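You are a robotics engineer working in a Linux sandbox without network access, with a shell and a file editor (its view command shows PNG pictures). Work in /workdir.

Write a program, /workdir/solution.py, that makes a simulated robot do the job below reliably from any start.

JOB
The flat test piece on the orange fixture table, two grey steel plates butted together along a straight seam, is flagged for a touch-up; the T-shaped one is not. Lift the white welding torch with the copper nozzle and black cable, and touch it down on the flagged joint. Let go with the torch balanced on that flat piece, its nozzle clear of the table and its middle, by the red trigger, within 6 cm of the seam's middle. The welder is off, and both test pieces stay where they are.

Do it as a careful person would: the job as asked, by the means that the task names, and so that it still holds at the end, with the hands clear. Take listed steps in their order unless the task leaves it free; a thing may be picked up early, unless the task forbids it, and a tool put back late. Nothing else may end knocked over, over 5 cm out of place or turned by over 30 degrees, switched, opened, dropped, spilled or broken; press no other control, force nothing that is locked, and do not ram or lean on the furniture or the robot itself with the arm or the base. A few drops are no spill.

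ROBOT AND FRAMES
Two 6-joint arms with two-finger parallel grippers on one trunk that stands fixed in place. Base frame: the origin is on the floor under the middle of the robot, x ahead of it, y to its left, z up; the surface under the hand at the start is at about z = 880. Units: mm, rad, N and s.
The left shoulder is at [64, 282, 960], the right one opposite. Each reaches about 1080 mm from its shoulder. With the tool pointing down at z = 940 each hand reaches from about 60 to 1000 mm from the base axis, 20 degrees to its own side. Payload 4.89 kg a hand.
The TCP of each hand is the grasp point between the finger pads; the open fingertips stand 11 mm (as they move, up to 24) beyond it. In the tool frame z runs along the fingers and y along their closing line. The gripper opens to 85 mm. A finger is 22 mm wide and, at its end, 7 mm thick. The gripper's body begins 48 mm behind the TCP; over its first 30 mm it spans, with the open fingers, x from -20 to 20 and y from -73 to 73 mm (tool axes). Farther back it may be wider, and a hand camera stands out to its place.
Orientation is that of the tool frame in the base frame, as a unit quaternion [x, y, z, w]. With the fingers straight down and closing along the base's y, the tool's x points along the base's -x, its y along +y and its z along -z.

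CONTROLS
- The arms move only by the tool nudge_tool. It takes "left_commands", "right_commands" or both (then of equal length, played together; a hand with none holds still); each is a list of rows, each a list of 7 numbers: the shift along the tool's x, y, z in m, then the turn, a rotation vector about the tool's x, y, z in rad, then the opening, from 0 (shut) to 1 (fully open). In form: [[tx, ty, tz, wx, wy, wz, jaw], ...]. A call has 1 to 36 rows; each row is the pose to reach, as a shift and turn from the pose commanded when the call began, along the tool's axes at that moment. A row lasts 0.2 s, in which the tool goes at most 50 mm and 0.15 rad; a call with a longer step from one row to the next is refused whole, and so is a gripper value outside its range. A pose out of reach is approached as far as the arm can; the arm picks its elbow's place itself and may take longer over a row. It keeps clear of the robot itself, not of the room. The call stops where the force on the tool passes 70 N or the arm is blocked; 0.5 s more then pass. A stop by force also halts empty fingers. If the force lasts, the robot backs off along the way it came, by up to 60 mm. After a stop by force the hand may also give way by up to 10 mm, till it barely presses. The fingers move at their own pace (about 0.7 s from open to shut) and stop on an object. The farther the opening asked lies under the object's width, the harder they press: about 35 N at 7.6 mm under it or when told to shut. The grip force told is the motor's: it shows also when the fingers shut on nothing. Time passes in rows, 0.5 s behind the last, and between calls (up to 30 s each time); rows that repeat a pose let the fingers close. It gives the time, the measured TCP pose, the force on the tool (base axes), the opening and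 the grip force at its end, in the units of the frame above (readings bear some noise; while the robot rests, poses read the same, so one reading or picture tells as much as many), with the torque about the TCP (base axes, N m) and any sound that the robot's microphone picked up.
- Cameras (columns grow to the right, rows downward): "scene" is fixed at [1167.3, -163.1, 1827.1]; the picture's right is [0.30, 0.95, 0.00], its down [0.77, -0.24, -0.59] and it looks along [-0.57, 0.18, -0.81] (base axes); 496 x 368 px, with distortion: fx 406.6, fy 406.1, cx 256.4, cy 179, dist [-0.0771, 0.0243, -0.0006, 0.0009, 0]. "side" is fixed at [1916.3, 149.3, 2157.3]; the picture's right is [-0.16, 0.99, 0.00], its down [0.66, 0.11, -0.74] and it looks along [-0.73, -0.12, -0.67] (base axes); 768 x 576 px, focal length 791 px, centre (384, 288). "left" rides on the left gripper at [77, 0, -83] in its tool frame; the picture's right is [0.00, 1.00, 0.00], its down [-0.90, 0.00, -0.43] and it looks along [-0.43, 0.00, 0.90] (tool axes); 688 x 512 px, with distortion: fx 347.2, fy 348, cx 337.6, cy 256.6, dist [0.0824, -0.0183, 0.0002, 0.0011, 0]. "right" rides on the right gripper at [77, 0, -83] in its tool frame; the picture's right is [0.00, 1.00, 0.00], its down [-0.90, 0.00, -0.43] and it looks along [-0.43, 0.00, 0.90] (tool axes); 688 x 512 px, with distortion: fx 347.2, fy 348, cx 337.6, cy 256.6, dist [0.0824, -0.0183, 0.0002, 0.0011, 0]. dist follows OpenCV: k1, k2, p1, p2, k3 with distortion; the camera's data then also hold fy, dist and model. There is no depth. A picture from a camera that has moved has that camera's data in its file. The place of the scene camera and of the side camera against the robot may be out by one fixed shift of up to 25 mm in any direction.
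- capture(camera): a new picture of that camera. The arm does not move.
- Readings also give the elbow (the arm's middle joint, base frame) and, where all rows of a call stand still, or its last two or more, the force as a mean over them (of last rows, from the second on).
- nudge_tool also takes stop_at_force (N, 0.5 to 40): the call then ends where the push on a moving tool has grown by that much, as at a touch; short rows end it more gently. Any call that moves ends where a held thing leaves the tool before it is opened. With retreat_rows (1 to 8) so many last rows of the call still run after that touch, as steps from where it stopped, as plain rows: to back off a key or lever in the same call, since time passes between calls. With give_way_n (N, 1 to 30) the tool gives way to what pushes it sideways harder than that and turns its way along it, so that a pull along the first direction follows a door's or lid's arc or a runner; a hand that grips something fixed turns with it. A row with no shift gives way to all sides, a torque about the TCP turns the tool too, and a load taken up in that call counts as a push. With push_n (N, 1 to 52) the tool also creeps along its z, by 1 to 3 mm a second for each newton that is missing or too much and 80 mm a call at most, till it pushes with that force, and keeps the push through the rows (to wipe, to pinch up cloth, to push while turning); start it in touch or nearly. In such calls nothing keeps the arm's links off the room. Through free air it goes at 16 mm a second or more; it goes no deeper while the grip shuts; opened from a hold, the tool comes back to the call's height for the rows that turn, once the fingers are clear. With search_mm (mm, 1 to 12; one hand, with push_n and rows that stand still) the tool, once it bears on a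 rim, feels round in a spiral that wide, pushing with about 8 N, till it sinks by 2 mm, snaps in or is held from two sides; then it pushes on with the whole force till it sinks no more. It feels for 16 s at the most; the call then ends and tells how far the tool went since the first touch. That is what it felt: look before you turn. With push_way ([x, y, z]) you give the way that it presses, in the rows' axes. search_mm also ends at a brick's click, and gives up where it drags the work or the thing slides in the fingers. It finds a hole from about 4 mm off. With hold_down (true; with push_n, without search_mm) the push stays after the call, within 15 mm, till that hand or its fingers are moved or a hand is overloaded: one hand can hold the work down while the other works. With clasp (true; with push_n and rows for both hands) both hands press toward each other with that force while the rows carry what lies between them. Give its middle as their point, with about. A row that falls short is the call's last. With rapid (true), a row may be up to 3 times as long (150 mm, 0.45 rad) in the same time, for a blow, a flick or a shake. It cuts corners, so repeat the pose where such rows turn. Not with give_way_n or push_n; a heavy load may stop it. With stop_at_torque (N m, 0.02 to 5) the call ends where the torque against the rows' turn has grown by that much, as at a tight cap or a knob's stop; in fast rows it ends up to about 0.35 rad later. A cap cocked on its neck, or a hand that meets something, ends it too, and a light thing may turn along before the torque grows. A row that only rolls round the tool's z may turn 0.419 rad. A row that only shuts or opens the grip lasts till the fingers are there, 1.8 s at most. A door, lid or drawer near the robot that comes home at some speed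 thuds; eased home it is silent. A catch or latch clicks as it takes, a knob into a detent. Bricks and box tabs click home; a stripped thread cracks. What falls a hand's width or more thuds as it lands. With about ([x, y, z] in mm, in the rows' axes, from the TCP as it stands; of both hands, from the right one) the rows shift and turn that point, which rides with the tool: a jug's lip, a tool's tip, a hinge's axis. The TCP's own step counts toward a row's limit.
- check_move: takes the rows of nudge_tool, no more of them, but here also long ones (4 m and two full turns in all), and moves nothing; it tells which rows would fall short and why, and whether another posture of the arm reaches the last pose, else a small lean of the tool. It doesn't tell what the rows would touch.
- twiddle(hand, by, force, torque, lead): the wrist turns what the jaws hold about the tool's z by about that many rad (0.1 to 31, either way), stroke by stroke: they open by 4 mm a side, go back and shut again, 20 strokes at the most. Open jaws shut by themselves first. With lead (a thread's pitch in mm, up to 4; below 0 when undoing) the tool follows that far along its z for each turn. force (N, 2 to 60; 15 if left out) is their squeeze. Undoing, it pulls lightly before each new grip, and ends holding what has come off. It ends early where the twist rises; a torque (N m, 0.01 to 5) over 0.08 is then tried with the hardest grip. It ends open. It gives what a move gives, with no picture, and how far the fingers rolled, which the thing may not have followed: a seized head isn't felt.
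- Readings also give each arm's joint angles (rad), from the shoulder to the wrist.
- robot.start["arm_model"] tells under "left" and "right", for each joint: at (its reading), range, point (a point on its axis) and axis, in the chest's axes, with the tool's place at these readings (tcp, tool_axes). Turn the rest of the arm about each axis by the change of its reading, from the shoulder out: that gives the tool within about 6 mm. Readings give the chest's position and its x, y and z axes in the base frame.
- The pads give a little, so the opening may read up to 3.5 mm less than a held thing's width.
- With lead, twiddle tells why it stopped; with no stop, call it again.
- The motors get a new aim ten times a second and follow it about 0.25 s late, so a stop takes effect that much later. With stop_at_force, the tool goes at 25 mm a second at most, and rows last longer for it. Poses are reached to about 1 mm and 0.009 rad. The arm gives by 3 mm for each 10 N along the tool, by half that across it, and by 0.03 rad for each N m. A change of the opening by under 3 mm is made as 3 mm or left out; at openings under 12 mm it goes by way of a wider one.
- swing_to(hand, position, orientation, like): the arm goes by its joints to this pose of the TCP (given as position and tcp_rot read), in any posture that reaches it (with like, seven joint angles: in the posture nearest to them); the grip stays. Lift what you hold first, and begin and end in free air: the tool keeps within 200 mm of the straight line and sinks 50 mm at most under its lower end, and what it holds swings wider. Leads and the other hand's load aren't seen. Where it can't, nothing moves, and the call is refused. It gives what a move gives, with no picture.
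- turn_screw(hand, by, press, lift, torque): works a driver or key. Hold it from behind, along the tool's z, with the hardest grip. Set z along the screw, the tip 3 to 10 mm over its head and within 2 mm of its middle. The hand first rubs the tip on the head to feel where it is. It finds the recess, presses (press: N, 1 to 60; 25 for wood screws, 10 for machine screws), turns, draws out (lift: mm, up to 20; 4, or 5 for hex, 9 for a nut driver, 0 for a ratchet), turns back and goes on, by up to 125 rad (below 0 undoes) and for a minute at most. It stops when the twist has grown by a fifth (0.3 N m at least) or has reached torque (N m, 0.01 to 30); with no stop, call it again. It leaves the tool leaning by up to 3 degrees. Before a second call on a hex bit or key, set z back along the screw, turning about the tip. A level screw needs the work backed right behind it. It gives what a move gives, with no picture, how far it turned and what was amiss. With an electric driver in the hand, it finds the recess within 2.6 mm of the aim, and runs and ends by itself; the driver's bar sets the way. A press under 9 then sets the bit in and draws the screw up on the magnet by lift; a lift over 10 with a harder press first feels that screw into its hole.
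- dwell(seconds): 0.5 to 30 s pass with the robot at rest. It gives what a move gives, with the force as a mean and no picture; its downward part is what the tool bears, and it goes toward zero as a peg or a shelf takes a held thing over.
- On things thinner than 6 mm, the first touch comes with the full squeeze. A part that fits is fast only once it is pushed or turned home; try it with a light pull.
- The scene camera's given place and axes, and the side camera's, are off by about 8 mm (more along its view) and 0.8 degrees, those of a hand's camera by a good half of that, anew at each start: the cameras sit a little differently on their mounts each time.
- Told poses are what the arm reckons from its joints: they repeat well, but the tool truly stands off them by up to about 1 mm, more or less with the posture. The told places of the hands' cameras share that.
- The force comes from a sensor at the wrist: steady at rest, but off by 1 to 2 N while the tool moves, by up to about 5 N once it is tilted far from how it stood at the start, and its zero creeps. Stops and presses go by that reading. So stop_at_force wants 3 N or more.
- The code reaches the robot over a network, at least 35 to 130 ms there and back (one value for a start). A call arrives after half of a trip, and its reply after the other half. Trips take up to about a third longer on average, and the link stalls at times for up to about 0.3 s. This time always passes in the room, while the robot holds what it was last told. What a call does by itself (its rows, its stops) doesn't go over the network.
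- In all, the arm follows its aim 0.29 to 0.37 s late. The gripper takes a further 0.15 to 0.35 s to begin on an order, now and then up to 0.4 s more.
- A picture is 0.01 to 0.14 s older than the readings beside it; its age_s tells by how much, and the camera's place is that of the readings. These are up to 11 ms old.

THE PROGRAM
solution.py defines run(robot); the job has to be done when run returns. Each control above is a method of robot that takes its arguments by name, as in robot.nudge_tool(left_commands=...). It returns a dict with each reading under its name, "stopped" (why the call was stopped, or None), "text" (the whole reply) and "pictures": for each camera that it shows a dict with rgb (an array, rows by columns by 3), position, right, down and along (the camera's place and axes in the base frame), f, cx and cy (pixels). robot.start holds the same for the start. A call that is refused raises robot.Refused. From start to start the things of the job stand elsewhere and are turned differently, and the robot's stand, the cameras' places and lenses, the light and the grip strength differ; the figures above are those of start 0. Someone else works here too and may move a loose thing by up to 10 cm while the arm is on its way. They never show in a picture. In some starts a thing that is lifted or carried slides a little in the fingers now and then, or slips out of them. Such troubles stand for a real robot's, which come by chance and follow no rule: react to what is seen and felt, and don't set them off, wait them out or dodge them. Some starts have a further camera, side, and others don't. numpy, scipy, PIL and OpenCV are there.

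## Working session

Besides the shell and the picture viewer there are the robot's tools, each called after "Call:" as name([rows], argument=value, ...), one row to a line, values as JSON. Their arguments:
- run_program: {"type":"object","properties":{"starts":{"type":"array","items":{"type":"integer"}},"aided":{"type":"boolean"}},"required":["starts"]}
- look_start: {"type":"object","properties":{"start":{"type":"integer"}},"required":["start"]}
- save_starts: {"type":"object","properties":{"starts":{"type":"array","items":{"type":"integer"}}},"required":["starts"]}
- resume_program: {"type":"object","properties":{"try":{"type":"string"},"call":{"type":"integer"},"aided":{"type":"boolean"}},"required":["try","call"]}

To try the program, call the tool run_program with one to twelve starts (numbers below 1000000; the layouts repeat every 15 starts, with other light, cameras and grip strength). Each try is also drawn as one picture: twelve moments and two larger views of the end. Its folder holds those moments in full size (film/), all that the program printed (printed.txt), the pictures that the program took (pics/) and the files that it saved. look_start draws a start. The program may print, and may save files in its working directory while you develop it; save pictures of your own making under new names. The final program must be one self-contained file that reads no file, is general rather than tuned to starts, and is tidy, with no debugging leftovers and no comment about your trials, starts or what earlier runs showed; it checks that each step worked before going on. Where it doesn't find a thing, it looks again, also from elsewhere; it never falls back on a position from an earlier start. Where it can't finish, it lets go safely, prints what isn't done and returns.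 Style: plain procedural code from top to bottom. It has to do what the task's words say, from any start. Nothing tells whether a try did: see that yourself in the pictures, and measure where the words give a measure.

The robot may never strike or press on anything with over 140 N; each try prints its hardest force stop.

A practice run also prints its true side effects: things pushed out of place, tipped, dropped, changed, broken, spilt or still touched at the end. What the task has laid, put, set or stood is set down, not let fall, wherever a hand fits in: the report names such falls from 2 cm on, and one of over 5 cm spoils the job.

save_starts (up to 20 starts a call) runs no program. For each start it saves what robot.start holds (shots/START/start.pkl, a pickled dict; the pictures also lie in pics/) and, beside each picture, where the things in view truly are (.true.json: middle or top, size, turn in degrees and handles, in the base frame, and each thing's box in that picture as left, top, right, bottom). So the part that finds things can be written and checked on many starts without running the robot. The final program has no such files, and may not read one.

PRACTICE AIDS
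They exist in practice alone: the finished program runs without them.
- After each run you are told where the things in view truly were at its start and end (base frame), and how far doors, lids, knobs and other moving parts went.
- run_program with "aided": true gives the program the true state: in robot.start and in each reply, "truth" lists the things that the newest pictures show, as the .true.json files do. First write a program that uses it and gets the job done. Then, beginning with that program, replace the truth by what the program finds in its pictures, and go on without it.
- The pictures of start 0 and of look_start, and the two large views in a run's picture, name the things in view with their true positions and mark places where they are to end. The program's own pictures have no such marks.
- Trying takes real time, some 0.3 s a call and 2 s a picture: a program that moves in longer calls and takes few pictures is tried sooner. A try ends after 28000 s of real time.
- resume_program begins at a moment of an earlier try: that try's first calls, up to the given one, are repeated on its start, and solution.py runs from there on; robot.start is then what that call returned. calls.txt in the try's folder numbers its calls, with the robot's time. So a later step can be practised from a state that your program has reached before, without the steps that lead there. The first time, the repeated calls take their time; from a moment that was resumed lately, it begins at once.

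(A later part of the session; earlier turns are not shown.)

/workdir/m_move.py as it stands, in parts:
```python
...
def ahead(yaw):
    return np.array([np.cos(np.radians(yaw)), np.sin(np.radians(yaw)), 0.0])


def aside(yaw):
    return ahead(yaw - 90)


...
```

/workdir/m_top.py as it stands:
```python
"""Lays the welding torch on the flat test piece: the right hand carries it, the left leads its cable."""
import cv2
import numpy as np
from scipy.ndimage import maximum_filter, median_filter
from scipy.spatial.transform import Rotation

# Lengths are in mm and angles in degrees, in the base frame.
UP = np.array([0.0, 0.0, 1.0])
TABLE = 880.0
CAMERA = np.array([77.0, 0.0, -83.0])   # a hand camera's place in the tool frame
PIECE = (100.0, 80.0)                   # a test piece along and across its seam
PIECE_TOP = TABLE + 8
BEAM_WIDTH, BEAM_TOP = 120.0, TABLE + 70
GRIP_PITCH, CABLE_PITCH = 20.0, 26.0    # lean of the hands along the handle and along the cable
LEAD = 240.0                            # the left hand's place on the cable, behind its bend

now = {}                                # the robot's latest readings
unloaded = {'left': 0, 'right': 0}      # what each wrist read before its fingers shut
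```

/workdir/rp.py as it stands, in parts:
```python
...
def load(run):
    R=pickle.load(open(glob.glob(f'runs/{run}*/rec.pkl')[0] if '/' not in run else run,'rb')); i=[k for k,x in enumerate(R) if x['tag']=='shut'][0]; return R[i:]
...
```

```bash
cd /workdir; for s in 31 32 33 35 37 38 39 40 41 43 44; do echo "=== $s (L$((s%15)))"; grep -v '^ease\|^found\|^torch\|^grip\|^again\|^close' runs/027_start$s/log.txt | cut -c1-190; done
```

```text
=== 31 (L1)
shut   c19 t38 R 860,-82,905 w37 F 0.5,0.7,3.2 T 861,-85,896 ypr 80.8,0.0,0.0 clr 6 nz 896 s3 sag9 g27
stage  c22 t48 R 353,34,988 w36 F 12.0,2.1,-12.6 T 351,32,973 ypr 28.9,7.8,12.2 clr 61 nz 951 s4 sag14 g27
hand 351,35,978,29,10,5 0.41 0.52
cable 918,129,999 1.00,-0.24,-0.44 1.18
over   c35 t74 R 443,359,1035 w36 F -0.6,0.5,-11.4 L 755,743,1090 w24 F 9.0,-6.4,-2.7 T 443,357,1017 ypr 84.8,14.9,10.9 clr 73 nz 966 s6 sag16 g27
hand 439,358,1016,87,14,5 0.41 0.66
down   c39 t80 R 523,270,924 w36 F -2.0,3.0,-3.0 L 850,603,986 w22 F 3.5,-1.5,5.9 T 524,267,907 ypr 85.1,1.2,8.0 clr 20 nz 908 s4 sag17 g27 d 26
press  c45 t87 R 523,271,918 w36 F -0.2,3.9,5.1 L 850,602,986 w22 F 4.2,-2.0,4.8 T 524,268,903 ypr 84.8,-4.0,7.4 clr 38 nz 924 s2 sag15 g26 d 29
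Lup    c52 t98 R 524,270,919 w36 F -0.9,2.7,6.6 T 525,268,903 ypr 84.0,-3.0,6.9 clr 33 nz 920 s1 sag16 g27 d 27
free   c57 t110 T 526,266,906 ypr 80.7,0.6,-3.4 clr 10 nz 901 d 25
rest 526,270,902,81,-1,-8 0.68 501,201,888
   -18,-10,11 516,195,887 9,11,9
fault None
=== 32 (L2)
shut   c19 t37 R 914,-134,906 w37 F -0.2,1.0,6.6 T 914,-136,896 ypr 79.6,0.0,0.0 clr 6 nz 896 s2 sag10 g32
stage  c22 t47 R 406,-15,986 w37 F 10.9,2.9,-12.5 T 406,-16,975 ypr 28.3,9.2,6.3 clr 51 nz 943 s2 sag11 g32
hand 404,-16,977,30,6,-8 0.47 2
cable 971,81,998 1.00,-0.27,-0.38 1.19
over   c34 t71 R 486,217,1031 w36 F 0.1,0.1,-11.7 L 816,591,1090 w21 F 13.0,-11.6,-0.8 T 487,216,1018 ypr 82.4,12.1,5.7 clr 81 nz 974 s3 sag12 g32
hand 484,214,1020,86,10,-2 0.39 3
down   c38 t76 R 566,130,923 w36 F -2.7,2.8,-6.3 L 905,458,984 w18 F -1.8,-6.0,5.5 T 568,129,911 ypr 83.0,4.7,6.3 clr 7 nz 897 s2 sag11 g31 d 25
press  c43 t82 R 567,131,915 w36 F -3.9,3.9,4.1 L 905,458,984 w18 F -1.9,-6.2,5.2 T 569,130,905 ypr 82.5,-0.2,5.7 clr 22 nz 910 s1 sag10 g31 d 25
Lup    c51 t94 R 568,131,915 w36 F 0.7,1.9,4.0 T 570,130,905 ypr 80.8,-0.1,5.2 clr 21 nz 909 s0 sag10 g31 d 25
free   c56 t106 T 570,130,907 ypr 78.4,1.0,-9.8 clr 3 nz 896 d 23
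rest 568,131,905,78,-1,-19 0.68 543,60,888
   -20,-6,9 558,57,890 -1,8,9
fault the torch touches the table
shut   c72 t132 R 569,130,916 w36 F -0.3,0.9,-0.6 T 570,130,907 ypr 78.4,1.0,-9.8 clr 3 nz 896 s-0 sag9 g33 d 23
stage  c75 t139 R 405,116,988 w36 F 4.1,0.4,-12.0 T 407,116,976 ypr 29.4,10.0,-9.2 clr 33 nz 930 s1 sag12 g33
hand 405,118,977,32,9,-9 0.45 -0.88
cable 967,530,1022 1.00,0.87,-0.75 0.62
cable 967,254,1072 1.00,0.19,-0.52 0.48
cable 967,163,1066 1.00,-0.15,-0.24 0.99
over   c95 t174 R 484,217,1037 w36 F -0.6,-0.8,-13.0 L 823,593,1091 w17 F 15.8,-11.1,-0.4 T 486,218,1025 ypr 82.1,8.6,-9.8 clr 88 nz 984 s1 sag12 g33
hand 485,217,1026,82,6,-12 0.45 0.14
down   c99 t179 R 566,128,920 w36 F -1.1,1.1,-13.0 L 905,457,986 w20 F 0.4,-1.4,8.8 T 567,129,910 ypr 82.9,0.3,-12.7 clr 6 nz 900 s-1 sag10 g33 d 22
press  c103 t183 R 566,128,915 w36 F -0.2,4.3,3.7 L 905,457,986 w20 F 0.4,-1.7,8.8 T 568,129,906 ypr 82.6,-1.5,-12.7 clr 10 nz 903 s-1 sag9 g33 d 21
Lup    c111 t196 R 568,128,916 w36 F 0.8,-0.5,4.9 T 569,128,906 ypr 80.0,0.1,-12.7 clr 3 nz 897 s-1 sag10 g33 d 22
free   c116 t210 T 571,128,906 ypr 77.4,0.1,-16.9 clr -1 nz 894 d 22
rest 569,129,905,77,-1,-22 0.71 544,60,888
   -21,-7,7 559,55,891 -4,8,8
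fault the torch touches the table
=== 33 (L3)
shut   c19 t39 R 914,-187,906 w37 F -3.2,0.4,5.3 T 914,-186,896 ypr 79.5,0.0,0.0 clr 6 nz 896 s-1 sag9 g27
stage  c22 t50 R 408,-71,987 w36 F 8.5,2.4,-11.6 T 411,-70,973 ypr 28.9,8.2,12.1 clr 59 nz 949 s-1 sag14 g27
hand 410,-72,973,29,12,2 0.45 -2
cable 973,-4,996 1.00,-0.28,-0.22 0.79
fault the left hand fell short of its aim
fault the left hand fell short of its aim
=== 35 (L5)
shut   c19 t36 R 916,-132,905 w37 F -0.1,0.6,4.2 T 916,-136,896 ypr 79.0,0.0,0.0 clr 6 nz 896 s4 sag9 g29
STOP 21 stopped in row 6 (right hand): the held thing left the tool; the commanded pose is now the measured 
fault a move was stopped: stopped in row 6 (right hand): the held thing left the tool; the commanded pose is now the measured one
shut   c32 t56 R 922,-130,905 w37 F -5.8,-1.2,3.2 T 923,-133,900 ypr 77.8,2.7,2.3 clr 1 nz 891 s3 sag5 g29
stage  c35 t66 R 412,-14,989 w36 F 7.8,1.5,-11.9 T 409,-16,979 ypr 29.0,8.5,11.0 clr 63 nz 953 s5 sag9 g29
hand 413,-16,983,30,12,2 0.48 0.11
cable 977,47,994 1.00,-0.19,-0.33 1.05
over   c48 t92 R 492,329,1035 w36 F -0.3,1.1,-11.3 L 820,708,1087 w29 F 15.5,-11.7,-3.8 T 492,326,1023 ypr 82.7,14.2,9.8 clr 81 nz 974 s6 sag11 g29
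hand 495,328,1027,83,18,7 0.38 1.37
down   c52 t97 R 571,242,921 w36 F -1.3,-0.3,-10.9 L 913,571,985 w30 F 4.4,-1.8,2.8 T 572,239,912 ypr 82.5,5.1,6.3 clr 6 nz 896 s4 sag8 g29 d 28
press  c57 t102 R 572,243,913 w36 F -2.3,-0.7,6.0 L 913,571,985 w30 F 5.0,-2.3,2.2 T 573,239,905 ypr 82.4,-0.2,5.7 clr 22 nz 910 s3 sag7 g29 d 28
Lup    c61 t109 R 573,243,913 w36 F 1.5,1.1,5.3 T 574,239,905 ypr 81.2,0.0,5.8 clr 21 nz 909 s3 sag8 g29 d 27
free   c66 t120 T 574,238,907 ypr 80.7,2.2,-0.6 clr 7 nz 898 d 26
rest 576,236,899,80,-0,-3 0.70 550,168,888
   -19,-11,10 564,162,883 12,11,11
fault None
=== 37 (L7)
shut   c19 t37 R 914,-79,906 w37 F -4.6,-0.1,7.3 T 913,-85,896 ypr 79.7,0.0,0.0 clr 6 nz 896 s6 sag10 g36
STOP 22 stopped in row 12 (right hand): the held thing left the tool; the commanded pose is now the measured
fault a move was stopped: stopped in row 12 (right hand): the held thing left the tool; the commanded pose is now the measured one
shut   c33 t60 R 784,-45,980 w39 F -3.4,3.2,0.8 T 781,-51,980 ypr 51.4,7.5,24.4 clr 81 nz 967 s6 sag-2 g37
stage  c36 t69 R 412,-30,991 w39 F 9.3,3.5,-12.1 T 408,-34,992 ypr 28.7,4.5,23.5 clr 105 nz 990 s5 sag-2 g37
hand 413,-31,992,30,8,-4 0.42 -0.61
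cable 977,95,996 1.00,-0.06,-0.36 1.20
over   c49 t95 R 504,421,1035 w36 F -1.2,-0.2,-11.3 L 813,801,1091 w22 F 16.6,-9.9,-4.0 T 505,417,1029 ypr 85.3,16.7,9.8 clr 76 nz 970 s6 sag4 g36
hand 506,423,1028,86,19,-3 0.39 -1.97
down   c53 t100 R 582,343,920 w36 F -3.6,1.2,-9.2 L 908,678,985 w20 F 3.6,-1.9,7.7 T 583,338,917 ypr 85.0,7.8,7.5 clr 0 nz 891 s5 sag3 g37
press  c59 t107 R 583,344,907 w36 F -1.6,2.7,4.1 L 907,678,985 w20 F 3.4,-2.4,6.6 T 584,339,906 ypr 84.8,0.3,6.3 clr 21 nz 909 s5 sag1 g37 d 26
Lup    c67 t119 R 583,344,907 w36 F -2.3,1.4,3.8 T 584,339,906 ypr 84.7,0.5,5.7 clr 19 nz 908 s5 sag1 g37 d 26
free   c72 t131 T 583,339,907 ypr 83.8,1.9,-2.3 clr 7 nz 898 d 25
rest 587,339,896,84,-0,-7 0.68 563,272,888
   -15,-14,4 581,264,880 7,9,11
fault None
=== 38 (L8)
shut   c19 t39 R 914,-180,905 w37 F -0.1,0.2,7.0 T 913,-185,896 ypr 79.7,0.0,0.0 clr 6 nz 896 s5 sag9 g32
stage  c22 t49 R 413,-61,986 w37 F 9.5,2.1,-12.2 T 409,-64,974 ypr 28.2,11.2,8.0 clr 43 nz 935 s7 sag11 g32
hand 418,-59,968,28,13,-4 0.40 -5
cable 977,32,1000 1.00,-0.23,-0.37 1.13
over   c34 t74 R 432,165,1033 w36 F 3.5,2.5,-10.6 L 842,503,1091 w23 F 11.0,-12.0,-0.2 T 431,160,1020 ypr 67.8,10.7,7.5 clr 91 nz 983 s7 sag12 g32
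hand 435,171,1016,68,17,4 0.43 -7
down   c38 t80 R 510,68,924 w36 F 1.2,4.1,-5.2 L 926,372,986 w17 F -3.2,-5.9,8.3 T 509,63,912 ypr 68.6,5.5,6.9 clr 5 nz 895 s6 sag11 g32 d 31
press  c44 t86 R 510,68,915 w36 F 3.0,4.0,4.3 L 926,372,986 w17 F -3.1,-6.5,9.7 T 509,64,905 ypr 68.2,-0.2,6.3 clr 22 nz 910 s4 sag9 g32 d 30
Lup    c52 t100 R 511,68,914 w36 F 3.5,1.8,4.6 T 510,63,905 ypr 67.1,-0.0,5.7 clr 21 nz 909 s5 sag9 g32 d 30
free   c57 t113 T 514,63,908 ypr 61.9,3.3,0.0 clr 4 nz 895 d 27
rest 521,60,891,61,2,-3 0.65 479,7,888
   -25,-8,-1 486,-6,872 7,7,16
fault None
=== 39 (L9)
shut   c19 t38 R 864,-132,906 w37 F 0.6,1.4,-0.3 T 864,-136,897 ypr 79.1,0.3,-0.0 clr 6 nz 896 s4 sag9 g40
stage  c22 t48 R 351,-19,990 w36 F 10.8,3.0,-12.4 T 349,-20,978 ypr 28.8,3.3,9.2 clr 82 nz 971 s3 sag11 g39
hand 346,-21,986,31,0,-8 0.48 6
cable 915,77,992 1.00,-0.17,-0.32 1.19
over   c34 t73 R 451,210,1030 w36 F -0.8,-1.8,-11.8 L 757,590,1092 w18 F 14.9,-10.4,1.0 T 452,206,1014 ypr 87.4,14.7,9.7 clr 70 nz 963 s8 sag15 g40
hand 451,202,1019,90,14,3 0.39 8
down   c38 t78 R 534,129,923 w36 F -5.0,0.5,-2.6 L 846,457,984 w16 F -1.2,-5.0,5.8 T 535,126,910 ypr 87.2,4.0,7.5 clr 10 nz 899 s4 sag13 g40 d 23
press  c43 t84 R 534,130,917 w36 F -5.0,0.8,4.6 L 846,457,984 w16 F -1.5,-5.0,5.2 T 536,127,905 ypr 87.5,-0.0,6.9 clr 22 nz 910 s2 sag12 g40 d 23
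Lup    c51 t97 R 536,129,917 w36 F -1.1,0.9,3.3 T 537,126,905 ypr 85.9,-0.1,6.3 clr 22 nz 910 s3 sag11 g39 d 23
free   c56 t109 T 537,125,906 ypr 83.1,0.4,-11.0 clr 4 nz 897 d 20
rest 538,127,909,83,-1,-18 0.70 518,48,888
   -19,-2,14 534,51,895 1,9,8
fault the torch touches the table
shut   c72 t135 R 537,127,918 w36 F -0.1,0.1,0.0 T 537,125,906 ypr 83.0,0.3,-11.0 clr 4 nz 897 s2 sag12 g41 d 21
stage  c75 t143 R 351,115,989 w37 F 5.3,1.3,-11.6 T 350,114,972 ypr 29.3,11.4,-7.5 clr 25 nz 922 s4 sag16 g42
hand 349,113,979,29,8,-12 0.46 2
cable 912,535,1019 1.00,0.83,-0.72 0.67
cable 912,326,1075 1.00,-0.12,-0.50 0.57
cable 912,181,1061 1.00,-0.08,-0.38 0.99
over   c93 t174 R 453,238,1036 w36 F -0.3,-0.4,-13.0 L 760,619,1088 w25 F 17.6,-11.9,-0.5 T 454,236,1017 ypr 87.6,9.8,-10.4 clr 74 nz 971 s5 sag18 g41
hand 451,234,1023,90,8,-13 0.41 3
down   c97 t180 R 534,152,923 w36 F -2.6,0.1,-8.3 L 847,486,985 w23 F 1.3,0.1,8.0 T 536,151,907 ypr 87.1,0.9,-13.3 clr 0 nz 894 s2 sag16 g41 d 26
press  c102 t185 R 534,153,916 w36 F -0.1,3.3,4.0 L 846,485,986 w23 F 0.3,-0.4,8.0 T 536,152,902 ypr 86.7,-4.3,-13.3 clr 18 nz 910 s-0 sag14 g40 d 28
Lup    c109 t196 R 536,152,916 w36 F 1.3,0.0,4.6 T 537,151,902 ypr 84.9,-3.9,-13.9 clr 16 nz 908 s0 sag14 g41 d 28
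free   c114 t209 T 538,150,905 ypr 81.8,-1.6,-22.3 clr 1 nz 896 d 29
rest 537,152,911,82,-2,-25 0.69 518,48,888
   -19,23,13 534,76,898 -5,8,6
fault the torch touches the table
=== 40 (L10)
shut   c19 t38 R 914,-83,905 w37 F -6.3,-0.2,11.0 T 914,-85,896 ypr 80.0,0.0,0.0 clr 6 nz 896 s2 sag9 g22
stage  c22 t48 R 410,33,988 w36 F 6.2,2.4,-11.5 T 409,32,975 ypr 28.9,8.2,12.1 clr 61 nz 951 s3 sag12 g22
hand 414,33,967,30,12,16 0.43 -3
cable 975,105,999 1.00,-0.17,-0.33 1.10
over   c35 t75 R 484,420,1036 w36 F -1.2,1.2,-10.4 L 826,792,1089 w25 F 15.4,-12.7,-4.1 T 485,419,1019 ypr 80.1,17.5,10.9 clr 64 nz 958 s6 sag15 g22
hand 487,420,1015,80,24,-1 0.47 -0.99
down   c39 t80 R 564,348,921 w36 F -2.9,0.9,-6.6 L 919,675,984 w30 F 5.5,-0.9,4.3 T 566,347,909 ypr 80.3,3.1,7.5 clr 13 nz 902 s1 sag12 g21 d 24
press  c43 t84 R 564,349,917 w36 F -2.7,2.1,5.7 L 918,674,985 w29 F 4.7,-1.6,4.8 T 565,348,905 ypr 80.2,-0.3,6.9 clr 23 nz 911 s0 sag11 g22 d 25
Lup    c49 t94 R 565,348,916 w36 F -1.5,-0.4,5.2 T 566,348,905 ypr 79.1,-0.2,6.3 clr 22 nz 910 s0 sag11 g22 d 25
free   c54 t105 T 565,347,907 ypr 79.5,2.0,0.0 clr 8 nz 899 d 23
rest 563,346,890,79,0,-3 0.70 533,276,888
   -15,-8,0 550,272,873 11,11,12
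fault None
=== 41 (L11)
shut   c19 t37 R 911,-185,917 w37 F 1.6,1.2,3.0 T 912,-185,896 ypr 80.7,0.0,0.0 clr 6 nz 896 s0 sag21 g28
stage  c22 t47 R 403,-65,991 w36 F 9.3,1.7,-12.3 T 404,-65,964 ypr 29.1,10.2,13.8 clr 43 nz 933 s4 sag26 g27
hand 401,-63,974,29,12,1 0.35 0.22
cable 968,4,995 1.00,-0.21,-0.37 1.15
over   c35 t73 R 429,267,1035 w33 F 3.7,2.6,-10.3 L 820,618,1091 w24 F 10.2,-13.5,-0.8 T 431,269,1002 ypr 69.1,7.4,-2.3 clr 77 nz 971 s2 sag33 g22
hand 427,266,1010,68,11,-4 0.38 2
down   c39 t79 R 510,182,937 w33 F -1.6,2.5,20.8 L 912,482,986 w19 F 1.4,-0.3,7.0 T 512,181,903 ypr 69.0,-5.1,-4.6 clr 31 nz 920 s-3 sag34 g28 d 24
press  c40 t79 R 510,182,937 w33 F -1.6,2.5,20.8 L 912,482,986 w19 F 1.4,-0.3,7.0 T 512,181,903 ypr 69.0,-5.1,-4.6 clr 31 nz 920 s-3 sag34 g28 d 24
Lup    c47 t90 R 511,182,937 w33 F 0.3,2.3,19.1 T 514,181,903 ypr 68.4,-5.2,-5.2 clr 31 nz 920 s-3 sag34 g28 d 23
free   c52 t102 T 519,180,906 ypr 65.1,1.2,-1.7 clr 9 nz 900 d 19
rest 516,183,908,65,-1,-7 0.66 469,117,888
   -16,1,17 486,114,893 10,12,9
fault None
=== 43 (L13)
shut   c19 t37 R 912,-84,905 w37 F 0.0,-2.2,3.8 T 912,-85,896 ypr 80.3,0.0,0.0 clr 6 nz 896 s0 sag9 g34
stage  c22 t47 R 407,31,990 w36 F 9.2,1.7,-12.4 T 407,31,979 ypr 29.1,7.9,9.2 clr 63 nz 954 s2 sag11 g34
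hand 407,33,979,29,10,-1 0.42 -1.37
cable 971,122,995 1.00,-0.21,-0.35 1.15
over   c34 t71 R 452,335,1032 w36 F 0.2,-0.3,-11.8 L 824,691,1090 w22 F 13.8,-13.9,-1.4 T 453,334,1018 ypr 75.2,15.1,9.2 clr 71 nz 965 s4 sag13 g33
hand 451,336,1012,77,13,14 0.41 -1.40
down   c38 t76 R 533,244,922 w36 F -0.9,0.7,-8.3 L 913,561,985 w30 F 0.2,-0.9,5.9 T 534,244,911 ypr 75.4,4.7,6.9 clr 7 nz 897 s1 sag11 g33 d 27
press  c43 t81 R 533,245,915 w36 F 0.5,3.9,4.1 L 913,561,984 w30 F -1.7,-2.0,6.0 T 534,245,905 ypr 75.3,-0.1,6.3 clr 22 nz 910 s-1 sag10 g33 d 27
Lup    c51 t93 R 535,244,916 w36 F 2.2,-1.2,5.6 T 536,244,906 ypr 72.9,0.5,5.7 clr 19 nz 908 s-1 sag9 g33 d 27
free   c56 t105 T 539,244,910 ypr 64.6,4.1,-3.4 clr -2 nz 891 d 29
rest 536,248,902,65,3,-9 0.66 500,183,888
   -27,1,6 507,180,882 -2,3,19
fault the torch touches the table
shut   c72 t131 R 539,247,907 w36 F -1.1,-0.7,-0.1 T 539,244,910 ypr 64.6,4.1,-3.4 clr -2 nz 891 s2 sag-3 g34 d 29
stage  c75 t138 R 410,118,989 w36 F 5.9,1.4,-12.1 T 408,116,990 ypr 28.9,8.3,-2.8 clr 61 nz 955 s2 sag-1 g35
hand 405,119,988,31,5,-12 0.45 3
cable 973,198,1030 1.00,-0.08,-0.01 0.84
over   c87 t161 R 452,335,1035 w36 F -1.0,-0.7,-11.6 L 822,692,1093 w26 F 12.9,-11.5,-0.3 T 452,333,1035 ypr 74.7,7.6,-2.9 clr 109 nz 1003 s2 sag-0 g35
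hand 450,332,1033,75,4,-8 0.46 4
down   c91 t166 R 534,249,921 w36 F -2.5,-1.1,-11.0 L 913,561,985 w18 F 4.5,-2.4,6.0 T 534,247,921 ypr 75.0,6.3,-5.7 clr -2 nz 892 s2 sag-1 g35
press  c97 t173 R 535,250,906 w36 F -2.5,2.1,5.3 L 913,561,984 w18 F 5.2,-2.7,5.3 T 535,247,907 ypr 75.0,1.6,-5.2 clr 5 nz 897 s2 sag-1 g35 d 22
Lup    c105 t185 R 536,249,906 w36 F 0.0,-0.1,4.9 T 536,247,907 ypr 73.7,1.8,-5.2 clr 4 nz 896 s2 sag-1 g34 d 23
free   c110 t197 T 539,246,906 ypr 70.1,0.9,-3.4 clr 9 nz 900 d 24
rest 537,250,898,70,-1,-10 0.71 500,182,888
   -20,-2,6 514,178,882 7,10,10
fault None
=== 44 (L14)
shut   c19 t39 R 917,-132,905 w37 F 0.0,0.7,8.0 T 917,-136,896 ypr 80.2,0.0,0.0 clr 6 nz 896 s4 sag9 g32
stage  c22 t49 R 412,-12,989 w36 F 10.7,1.9,-12.0 T 409,-14,976 ypr 29.2,7.1,11.6 clr 66 nz 956 s5 sag12 g31
hand 416,-16,976,30,10,-3 0.44 -1.30
cable 976,80,998 1.00,-0.21,-0.29 1.12
over   c34 t73 R 439,180,1032 w36 F 3.2,2.8,-11.1 L 840,525,1093 w21 F 12.0,-12.7,-0.3 T 438,177,1016 ypr 70.7,13.5,10.4 clr 77 nz 970 s7 sag14 g32
hand 444,179,1016,73,21,9 0.45 -0.59
down   c38 t79 R 519,90,923 w36 F 0.9,5.0,-3.7 L 925,394,983 w16 F -3.2,-6.6,4.9 T 519,87,910 ypr 70.7,4.1,7.5 clr 10 nz 899 s4 sag12 g31 d 26
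press  c43 t84 R 520,91,916 w36 F 0.5,5.5,3.1 L 925,394,983 w16 F -2.2,-6.4,4.5 T 520,88,905 ypr 70.6,-0.0,6.9 clr 22 nz 910 s2 sag11 g31 d 27
Lup    c50 t96 R 522,90,916 w36 F 3.9,1.6,2.4 T 522,87,905 ypr 68.8,-0.1,6.3 clr 22 nz 910 s2 sag11 g32 d 26
free   c55 t108 T 526,88,910 ypr 61.0,4.0,-5.7 clr -3 nz 890 d 23
rest 525,84,900,61,2,-14 0.65 479,23,888
   -20,2,1 493,17,881 -5,3,17
fault the torch touches the table
shut   c71 t136 R 532,91,907 w36 F -1.1,1.3,0.1 T 530,87,910 ypr 60.2,4.2,-6.3 clr -5 nz 889 s4 sag-3 g32 d 21
stage  c74 t142 R 410,118,989 w36 F 5.5,0.5,-12.4 T 406,116,990 ypr 28.6,9.7,-8.1 clr 50 nz 946 s4 sag-2 g33
hand 412,114,988,30,12,-10 0.46 0.26
cable 974,538,1022 1.00,0.85,-0.73 0.61
cable 974,171,1047 1.00,-0.24,-0.62 0.54
cable 974,170,1067 1.00,-0.19,-0.31 0.99
over   c94 t176 R 437,180,1035 w36 F 1.2,1.1,-13.2 L 843,528,1092 w17 F 12.7,-8.7,0.6 T 436,176,1036 ypr 70.3,6.6,-9.8 clr 107 nz 1003 s4 sag-2 g32
hand 443,178,1031,70,5,-11 0.44 0.01
down   c98 t181 R 519,91,920 w36 F 1.1,2.4,-13.0 L 924,393,992 w17 F -0.3,-2.4,21.9 T 518,87,923 ypr 70.5,1.1,-12.7 clr 16 nz 910 s4 sag-3 g33
press  c103 t187 R 520,90,906 w36 F 1.9,1.0,7.0 L 924,393,993 w17 F -1.1,-2.4,21.4 T 519,87,908 ypr 70.6,1.9,-12.1 clr -2 nz 892 s3 sag-2 g33 d 22
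Lup    c111 t200 R 520,90,906 w36 F -0.5,-0.7,8.4 T 519,86,908 ypr 69.2,2.1,-12.1 clr -3 nz 891 s4 sag-2 g33 d 23
free   c116 t213 T 524,86,907 ypr 63.9,1.4,-8.0 clr 3 nz 896 d 23
rest 523,82,897,64,-1,-18 0.66 478,24,888
   -18,-6,-0 495,12,882 -2,7,10
fault the torch touches the table
```

```bash
cd /workdir; which gcc cc g++ clang tcc rustc go as ld; python3 -c "import numba" ; python3 -m pip list 2>/dev/null | head -40; cat conv.py rp.py fit2.py par.json
```

```text
from rp import *
import json
def conv(run):
    d=glob.glob(f'runs/{run}*')[0]; E=pickle.load(open(d+'/rec.pkl','rb')); out=[]; T={}
    for e in E: 
        for k,v in e.get('T',{}).items(): T.setdefault(k,v)
    off=np.array(T['welding torch']['handles'][0])-[913,-85,896]; pc=np.array(T['butt joint test piece']['centre'],float)
    P=lambda r,h:(np.array(r[h+'_position']),Rot.from_quat(r[h+'_tcp_rot']).as_matrix())
    prev=None; zero={}; shut={'left':False,'right':False}; on=False
    for e in E:
        r=e['r']
        if e['call']=='nudge_tool' and prev:
            ways={}
            for h in ('left','right'):
                rows=e['args'].get(h+'_commands')
                if rows is None: continue
                rows=np.array(rows,float); p,R=P(prev,h); j=rows[-1,6]
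                if j==0 and not shut[h]: zero[h]=(R.T@np.array(prev[h+'_contact_force']),R.T@np.array(prev[h+'_moment'])); e.setdefault('tag','grip' if h=='left' else 'shut')
                shut[h]=j==0; n=len(rows)-2; idx=list(range(n-1,-1,-4))[::-1]
                ways[h]=([(p+R@rows[i,:3]*1e3,R@rv(rows[i,3:6])) for i in idx[:-1]]+[P(r,h)],j)
            W={h:(np.array(r[h+'_contact_force'])-P(r,h)[1]@zero[h][0],np.array(r[h+'_moment'])-P(r,h)[1]@zero[h][1]) for h in zero}
            on|=shut['right']
            if on: out.append(dict(ways=ways,tag=e.get('tag',''),pose={h:P(r,h) for h in shut},W=W))
        if e['call']=='capture' and e.get('tag') and e['torch'] and out:
            t=e['torch']; out[-1].update(H=t['H'],ypr=t['ypr'],say=f"T {t['H'].round()-off} ypr {t['ypr'].round(1)} clr {t['clr']:.0f}")
        if 'right_position' in r: prev=r
    out[0].update(off=off,pc=pc); return out
if __name__=='__main__':
    Ps={'fit':json.load(open('par.json')),'old':dict(tc=-6),'it1':{'EI': 212000.0, 'w': 0.00205, 'mu': 0.63, 'm': 10.8, 'sc': -36.3, 'zb': 261.0, 'xe': 1320.0, 'EIfar': 0.547, 'EImid': 0.369, 'gam': 2.83, 'tc': -6.58, 'ke': 4600.0, 'ya': -8.02, 'xa': 0.93, 'kz': -4.88, 'kx': 7.6, 'mut': 0.624, 'hw': 3.29}}
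    replay(conv(sys.argv[1]),Ps[sys.argv[2]],True)
from rod import *
import pickle,sys,glob
def hand0(yaw,pitch): return np.c_[-ax(yaw),-lat(yaw),-UP]@Rot.from_euler('y',-pitch,degrees=True).as_matrix()
def load(run):
    R=pickle.load(open(glob.glob(f'runs/{run}*/rec.pkl')[0] if '/' not in run else run,'rb')); i=[k for k,x in enumerate(R) if x['tag']=='shut'][0]; return R[i:]
def replay(REC,P,v=False,skip=(),step=25):
    off=REC[0]['off']; r=Rod((REC[0]['pc']-off)[:2],**P); r.pc=REC[0]['pc']-off; r.settle(2); r.KR=np.full(3,1e5); r.TR=np.full(3,1e4)
    r.right=(r.p.copy(),r.R[0].copy()); E=[]; f=lambda v,n=0: ','.join(f'{x:.{n}f}' for x in v)
    def rel(x):
        p,R=x['cmd']; return R.T@(x['H']-p),R.T@tor(*x['ypr'])
    cmd=None
    for x in REC:
        if 'right' in x['ways']: cmd=x['ways']['right'][0][-1]
        x['cmd']=cmd
    last=rel(REC[0]); free=False
    for i,x in enumerate(REC[1:],1):
        w=x['ways']; rw=w.get('right'); lw=w.get('left')
        if x['tag']=='grip':
            X=r.nodes(); G=x['pose']['left'][0]-off-[0,0,4]; j=np.interp(G[0],X[6:25,0],r.u[6:25]); r.grab(j); m=r.left[2]
            g=np.array([np.interp(j,r.u,X[:,k]) for k in range(3)]); E+=[(g[1]-G[1])/12,(g[2]-G[2])/6]; v and print('  cable',g.round(),G.round())
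            p,R=lw[0][-1]; lrel=(R.T@(r.left[0]+[0,G[1]-g[1],G[2]-g[2]]+off-p),R.T@r.left[1])
        if lw and lw[1]>.1 and r.left: r.left=None; r.settle(3)
        if rw and rw[1]>.1 and not free: free=True; r.right=None; r.settle(7)
        if not free and (rw or (lw and r.left)):
            new=rel(x) if 'H' in x else last; n=len((rw or lw)[0])
            for k in range(n):
                u=(k+1)/n; a=b=None
                if rw: p,R=rw[0][k]; a=(p-off+R@(last[0]*(1-u)+new[0]*u),R@last[1]@rv(logm(last[1].T@new[1])*u))
                if lw and r.left: p,R=lw[0][k]; b=(p-off+R@lrel[0],R@lrel[1])
                r.move(a,b,step=step)
            last=new
        if 'H' not in x: continue
        if free:
            if i==max(k for k,y in enumerate(REC) if 'H' in y):
                E+=list((r.pose()-x['ypr'])/[1.5,.7,1.5])+list((r.p-x['H']+off)/[5,5,1.5]); v and print(r.say('free'),'<>',x['say'])
            continue
        y=r.pose()[0]; B=np.array([ax(y),lat(y),UP]); F,M=x['W']['right']; M=M+np.cross(x['pose']['right'][0]-x.get('H',r.p+off),F)/1e3; F,M=B@F,B@M; fm,mm=r.wr()
        touch=x.get('H',r.p)[2]<916 or x['ypr'][1]>10.5 or x['tag'] in skip
        if x['tag'] and x['tag'] not in skip and x['tag'] not in ('grip','press','Lopen'):
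            E+=list((fm-F)/[1.2,1.2,.7]*[1,1,not touch]*(1-.6*touch))+list((mm-M)/[.06,.12,.15]*[not touch,not touch,1])
        s=''
        if r.left and x['tag'] not in ('grip','press'):
            LF,LM=x['W']['left']; lf,lm=r.wr('left'); E+=list((lf-LF)/[1.5,1.5,.8]*(.25 if x['tag']=='ease' else 1))+list((lm-LM)/[.15,.25,.25]*(.3 if x['tag']=='ease' else 1)); s=f' L {f(LF,1)} M {f(LM,2)}'
        if v and x['tag'] not in ('press','Lside'): print(r.say(x['tag']),'\n      real F',f(F,1),'M',f(M,2),s)
    return np.array(E),r
if __name__=='__main__':
    E,r=replay(load(sys.argv[1]),dict(tc=-6),True,skip=('down','press','Lopen','Lup'))
from rp import *
import json
RUNS=[(load('018'),('down','press','Lopen','Lup')),(load('019_start2'),()),(load('019_start5'),()),(load('019_start13'),())]
SD=dict(EI=4e4,w=.0003,mu=.08,m=.3,sc=4,zb=70,xe=8,EIfar=.12,EImid=.1,gam=.5,tc=2,ke=1500,ya=60,xa=.2,kz=3,kx=3,mut=.1,hw=.8)
P0={**PAR,'tc':-4.,'ke':4e3}; K=list(SD); sd=np.array([SD[k] for k in K])
def par(x): P={**P0,**{k:P0[k]+v for k,v in zip(K,x*sd)}}; P['ke']=abs(P['ke'])+10; return P
def res(x):
    try: return np.concatenate([replay(R,par(x),skip=sk)[0] for R,sk in RUNS]+[x/3])
    except Exception as e: print(e); return None
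def loss(E): return 1e9 if E is None else np.log1p(E**2/2).sum()*2
if __name__=='__main__':
    from multiprocessing import Pool
    x=np.zeros(len(K)); E=res(x); print(loss(E),len(E),flush=True); rng=np.random.default_rng(0)
    with Pool(2) as p:
        for it in range(7):
            h=rng.choice([-1,1],len(K))*.8; J=np.array([(e-E)/a if e is not None else 0*E for e,a in zip(p.map(res,x+np.diag(h)),h)]).T
            w=1/(1+E**2/2); C=[x-np.linalg.solve(J.T*w@J+lam*np.eye(len(K)),J.T*w@E)*a for lam,a in ((.3,1),(2,1),(8,1),(2,1.8))]
            O=p.map(res,C); i=np.argmin([loss(o) for o in O])
            if loss(O[i])<loss(E): x,E=C[i],O[i]
            print(it,round(loss(E)),{k:float(f'{par(x)[k]:.3g}') for k in K},flush=True); json.dump(par(x),open('par.json','w'))
{"EI": 230407.3364878841, "w": 0.001371763993247617, "mu": 0.745180493443973, "m": 10.979196868605678, "sc": -29.113527443504097, "zb": 261.22483194829164, "mut": 0.286127731701779, "xe": 1317.5256608394666, "EIfar": 0.5924838219202432, "EImid": 0.2246369935048538, "gam": 2.7746258709620215, "tc": -9.718205203310294, "ke": 5226.022947455853, "ya": -47.875370206981586, "xa": 1.0943543436873002, "kz": -4.324772268290979, "kx": 10.638137809786635, "hw": 3.6458418241680945, "ts": 250.0, "tt": 340.0, "ls": 300.0, "lt": 1000.0}which: no gcc in (/usr/local/sbin:/usr/local/bin:/usr/sbin:/usr/bin:/sbin:/bin)
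which: no cc in (/usr/local/sbin:/usr/local/bin:/usr/sbin:/usr/bin:/sbin:/bin)
which: no g++ in (/usr/local/sbin:/usr/local/bin:/usr/sbin:/usr/bin:/sbin:/bin)
which: no clang in (/usr/local/sbin:/usr/local/bin:/usr/sbin:/usr/bin:/sbin:/bin)
which: no tcc in (/usr/local/sbin:/usr/local/bin:/usr/sbin:/usr/bin:/sbin:/bin)
which: no rustc in (/usr/local/sbin:/usr/local/bin:/usr/sbin:/usr/bin:/sbin:/bin)
which: no go in (/usr/local/sbin:/usr/local/bin:/usr/sbin:/usr/bin:/sbin:/bin)
which: no as in (/usr/local/sbin:/usr/local/bin:/usr/sbin:/usr/bin:/sbin:/bin)
which: no ld in (/usr/local/sbin:/usr/local/bin:/usr/sbin:/usr/bin:/sbin:/bin)
Traceback (most recent call last):
  File "<string>", line 1, in <module>
    import numba
ModuleNotFoundError: No module named 'numba'
```

```bash
cd /workdir; python3 - <<'E'
import pickle,numpy as np,glob
exec(open('m_top.py').read()); exec(open('m_move.py').read())
for d in sorted(glob.glob('runs/02[2347]_start*')):
    R=pickle.load(open(d+'/rec.pkl','rb'))
    for i,e in enumerate(R):
        if e.get('tag')=='Lup_' and e['torch']:
            fr=next(x for x in R[i:] if x.get('tag')=='free_'); r=e['r']; y=e['torch']['ypr'][0]; B=np.array([ahead(y),aside(y),UP])
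            op=next(x for x in R[i:] if x['r']['right_gripper_width']>55)['r']
            F=B@(np.array(r['right_contact_force'])-op['right_contact_force']); M=B@(np.array(r['right_moment'])-op['right_moment'])
            print(d[5:],F.round(1),M.round(2),'bias',(B@op['right_contact_force']).round(1),(B@op['right_moment']).round(2),'->',(fr['torch']['ypr']-[y,0,0]).round(1),round(fr['torch']['clr']))
E
grep -h 'torch\|close' runs/027_start41/log.txt; cat runs/027_start33/calls.txt | tail -12 | cut -c1-150
```

```text
torch 912,-188,909,80,2,3 0.71
close 910,-187,909,81,5,7 0.73
23 49.6 s capture
24 49.7 s capture
25 53.2 s nudge_tool
26 53.4 s capture
27 56.8 s nudge_tool
28 56.8 s capture
29 58.6 s nudge_tool
30 58.7 s capture
31 61.1 s nudge_tool
32 62.8 s nudge_tool
33 64.5 s nudge_tool
34 68.1 s nudge_toolTraceback (most recent call last):
  File "<stdin>", line 8, in <module>
  File "<stdin>", line 8, in <genexpr>
KeyError: 'right_gripper_width'
```

```bash
cd /workdir; ls runs/027_start32/pics | grep -v json | tr '\n' ' '; python3 - <<'E'
import pickle,numpy as np,glob,cv2
exec(open('m_top.py').read()); exec(open('m_move.py').read())
for d in sorted(glob.glob('runs/02[2347]_start*')):
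    R=pickle.load(open(d+'/rec.pkl','rb'))
    for i,e in enumerate(R):
        if e.get('tag')=='Lup_' and e['torch']:
            fr=next(x for x in R[i:] if x.get('tag')=='free_'); r=R[i-1]['r']; y=e['torch']['ypr'][0]; B=np.array([ahead(y),aside(y),UP])
            op=next(x for x in R[i:] if x['r'].get('right_gripper_width',0)>55)['r']
            F=B@(np.array(r['right_contact_force'])-op['right_contact_force']); M=B@(np.array(r['right_moment'])-op['right_moment'])
            print(d[5:],F.round(1),M.round(2),'bias',(B@op['right_contact_force']).round(1),(B@op['right_moment']).round(2),'->',(fr['torch']['ypr']-[y,0,0]).round(1),round(fr['torch']['clr']))
E
```

```text
000_left.png 000_right.png 000_scene.png 000_side.png 002_right.png 005_left.png 007_left.png 010_left.png 015_right.png 017_right.png 020_right.png 025_right.png 029_right.png 030_right.png 032_left.png 035_left.png 037_left.png 044_scene.png 045_right.png 049_scene.png 055_scene.png 065_scene.png 071_scene.png 073_right.png 076_right.png 081_right.png 083_right.png 085_right.png 090_right.png 094_right.png 095_right.png 098_left.png 100_left.png 102_left.png 104_left.png 107_left.png 109_left.png 111_left.png 118_scene.png 119_right.png 122_scene.png 126_scene.png 135_scene.png 141_scene.png 143_right.png 145_right.png 022_start12 [2.  1.3 1.8] [-0.23  0.08 -0.45] bias [-0.3 -0.3  0.3] [-0.07  0.02 -0.02] -> [-6.3  4.1 -6.9] -5
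022_start4 [4.3 2.8 0.5] [-0.12 -0.05 -0.55] bias [-0.1 -0.8 -0.3] [-0.1   0.03  0.  ] -> [-8.3  5.3 -0. ] -1
023_start19 [2.  4.  6.2] [ 0.17  0.12 -0.68] bias [ 0.5 -0.5 -0.4] [-0.02 -0.06 -0.03] -> [-5.6  2.   0. ] 8
023_start27 [3.1 1.8 3.2] [-0.22  0.18 -0.72] bias [-0.2  0.7  0. ] [ 0.04  0.03 -0.01] -> [-5.5  3.   0. ] 5
024_start21 [ 1.1 -0.2  4.4] [-0.45  0.09 -0.2 ] bias [ 1.  -0.3  0.1] [-0.02 -0.11 -0.01] -> [ 1.2  1.3 -2.9] 8
027_start31 [ 2.1 -1.   6.8] [-0.34 -0.   -0.07] bias [ 0.5 -0.2 -0.2] [-0.04 -0.06 -0.01] -> [-3.2  0.6 -3.4] 10
027_start32 [2.1 0.4 4.1] [-0.32 -0.04 -0.39] bias [-0.1  0.  -0.1] [-0.02  0.01 -0.02] -> [-2.4  1.  -9.8] 3
027_start32 [-1.   1.   5.6] [ 0.04  0.26 -0.8 ] bias [ 0.7 -0.1 -0.7] [-0.03 -0.07 -0.03] -> [ -2.6   0.1 -16.9] -1
027_start35 [1.3 0.4 5.5] [-0.42  0.12 -0.5 ] bias [ 0.   0.9 -0.2] [0.1  0.03 0.08] -> [-0.5  2.2 -0.6] 7
027_start37 [ 0.1 -1.2  4. ] [-0.24 -0.09  0.03] bias [ 1.1 -1.2 -0.2] [-0.16 -0.13 -0.09] -> [-0.9  1.9 -2.3] 7
027_start38 [2.6 2.4 4.4] [-0.23  0.07 -0.59] bias [0.4 0.2 0.2] [-0.   -0.06 -0.01] -> [-5.2  3.3  0. ] 4
027_start39 [ 0.4 -1.6  3.9] [-0.34  0.21 -0.5 ] bias [ 0.4  0.5 -0.6] [ 0.03 -0.01  0.  ] -> [ -2.8   0.4 -11. ] 4
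027_start39 [-0.3  1.3  5. ] [-0.12  0.2  -0.71] bias [ 0.4 -0.  -0.4] [-0.03 -0.02 -0.01] -> [ -3.1  -1.6 -22.3] 1
027_start40 [-0.7  0.4  3.9] [-0.35  0.15 -0.24] bias [ 0.1 -1.8  1.3] [-0.19 -0.1  -0.11] -> [0.4 2.  0. ] 8
027_start41 [ 1.5 -0.7 18.8] [ 0.19  0.03 -0.03] bias [0.7 0.2 0.3] [ 0.04 -0.11  0.01] -> [-3.2  1.2 -1.7] 9
027_start43 [-0.   3.3  5.5] [-0.39  0.24 -0.9 ] bias [-0.5 -0.8  0.1] [-0.1   0.06 -0.03] -> [-8.4  4.1 -3.4] -2
027_start43 [0.2 1.6 5.3] [ 0.28 -0.08 -0.51] bias [-0.3 -1.6 -0.4] [-0.2   0.06 -0.07] -> [-3.6  0.9 -3.4] 9
027_start44 [2. 3. 3.] [-0.13  0.08 -0.5 ] bias [ 0.9  0.1 -0.6] [ 0.03 -0.08  0.03] -> [-7.8  4.  -5.7] -3
027_start44 [-1.1  0.1  9.1] [ 0.61 -0.27 -0.5 ] bias [ 0.3 -0.3 -0.7] [-0.02 -0.    0.01] -> [-5.3  1.4 -8. ] 3
```

```bash
cd /workdir; python3 - <<'E'
import glob,cv2,numpy as np
ims=[]
for s,k in ((32,3),(32,7),(39,3),(43,3),(44,3),(40,3),(31,3),(38,3),(43,7)):
    f=sorted(glob.glob(f'runs/027_start{s}/pics/*_scene.png'))[1:]
    k=k+1 if k==3 else 9
    im=cv2.imread(f[k])[20:330,180:]; im=cv2.resize(im,None,fx=1.4,fy=1.4,interpolation=cv2.INTER_CUBIC); im=(255*(im/255.)**.7).astype('u1'); cv2.putText(im,f'{s} {f[k][-13:-10]}',(5,20),0,.6,(0,255,255),2); ims.append(im)
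cv2.imwrite('/tmp/a.png',np.vstack([np.hstack(ims[i:i+3]) for i in (0,3,6)]))
E
```

```text
(no output)
```

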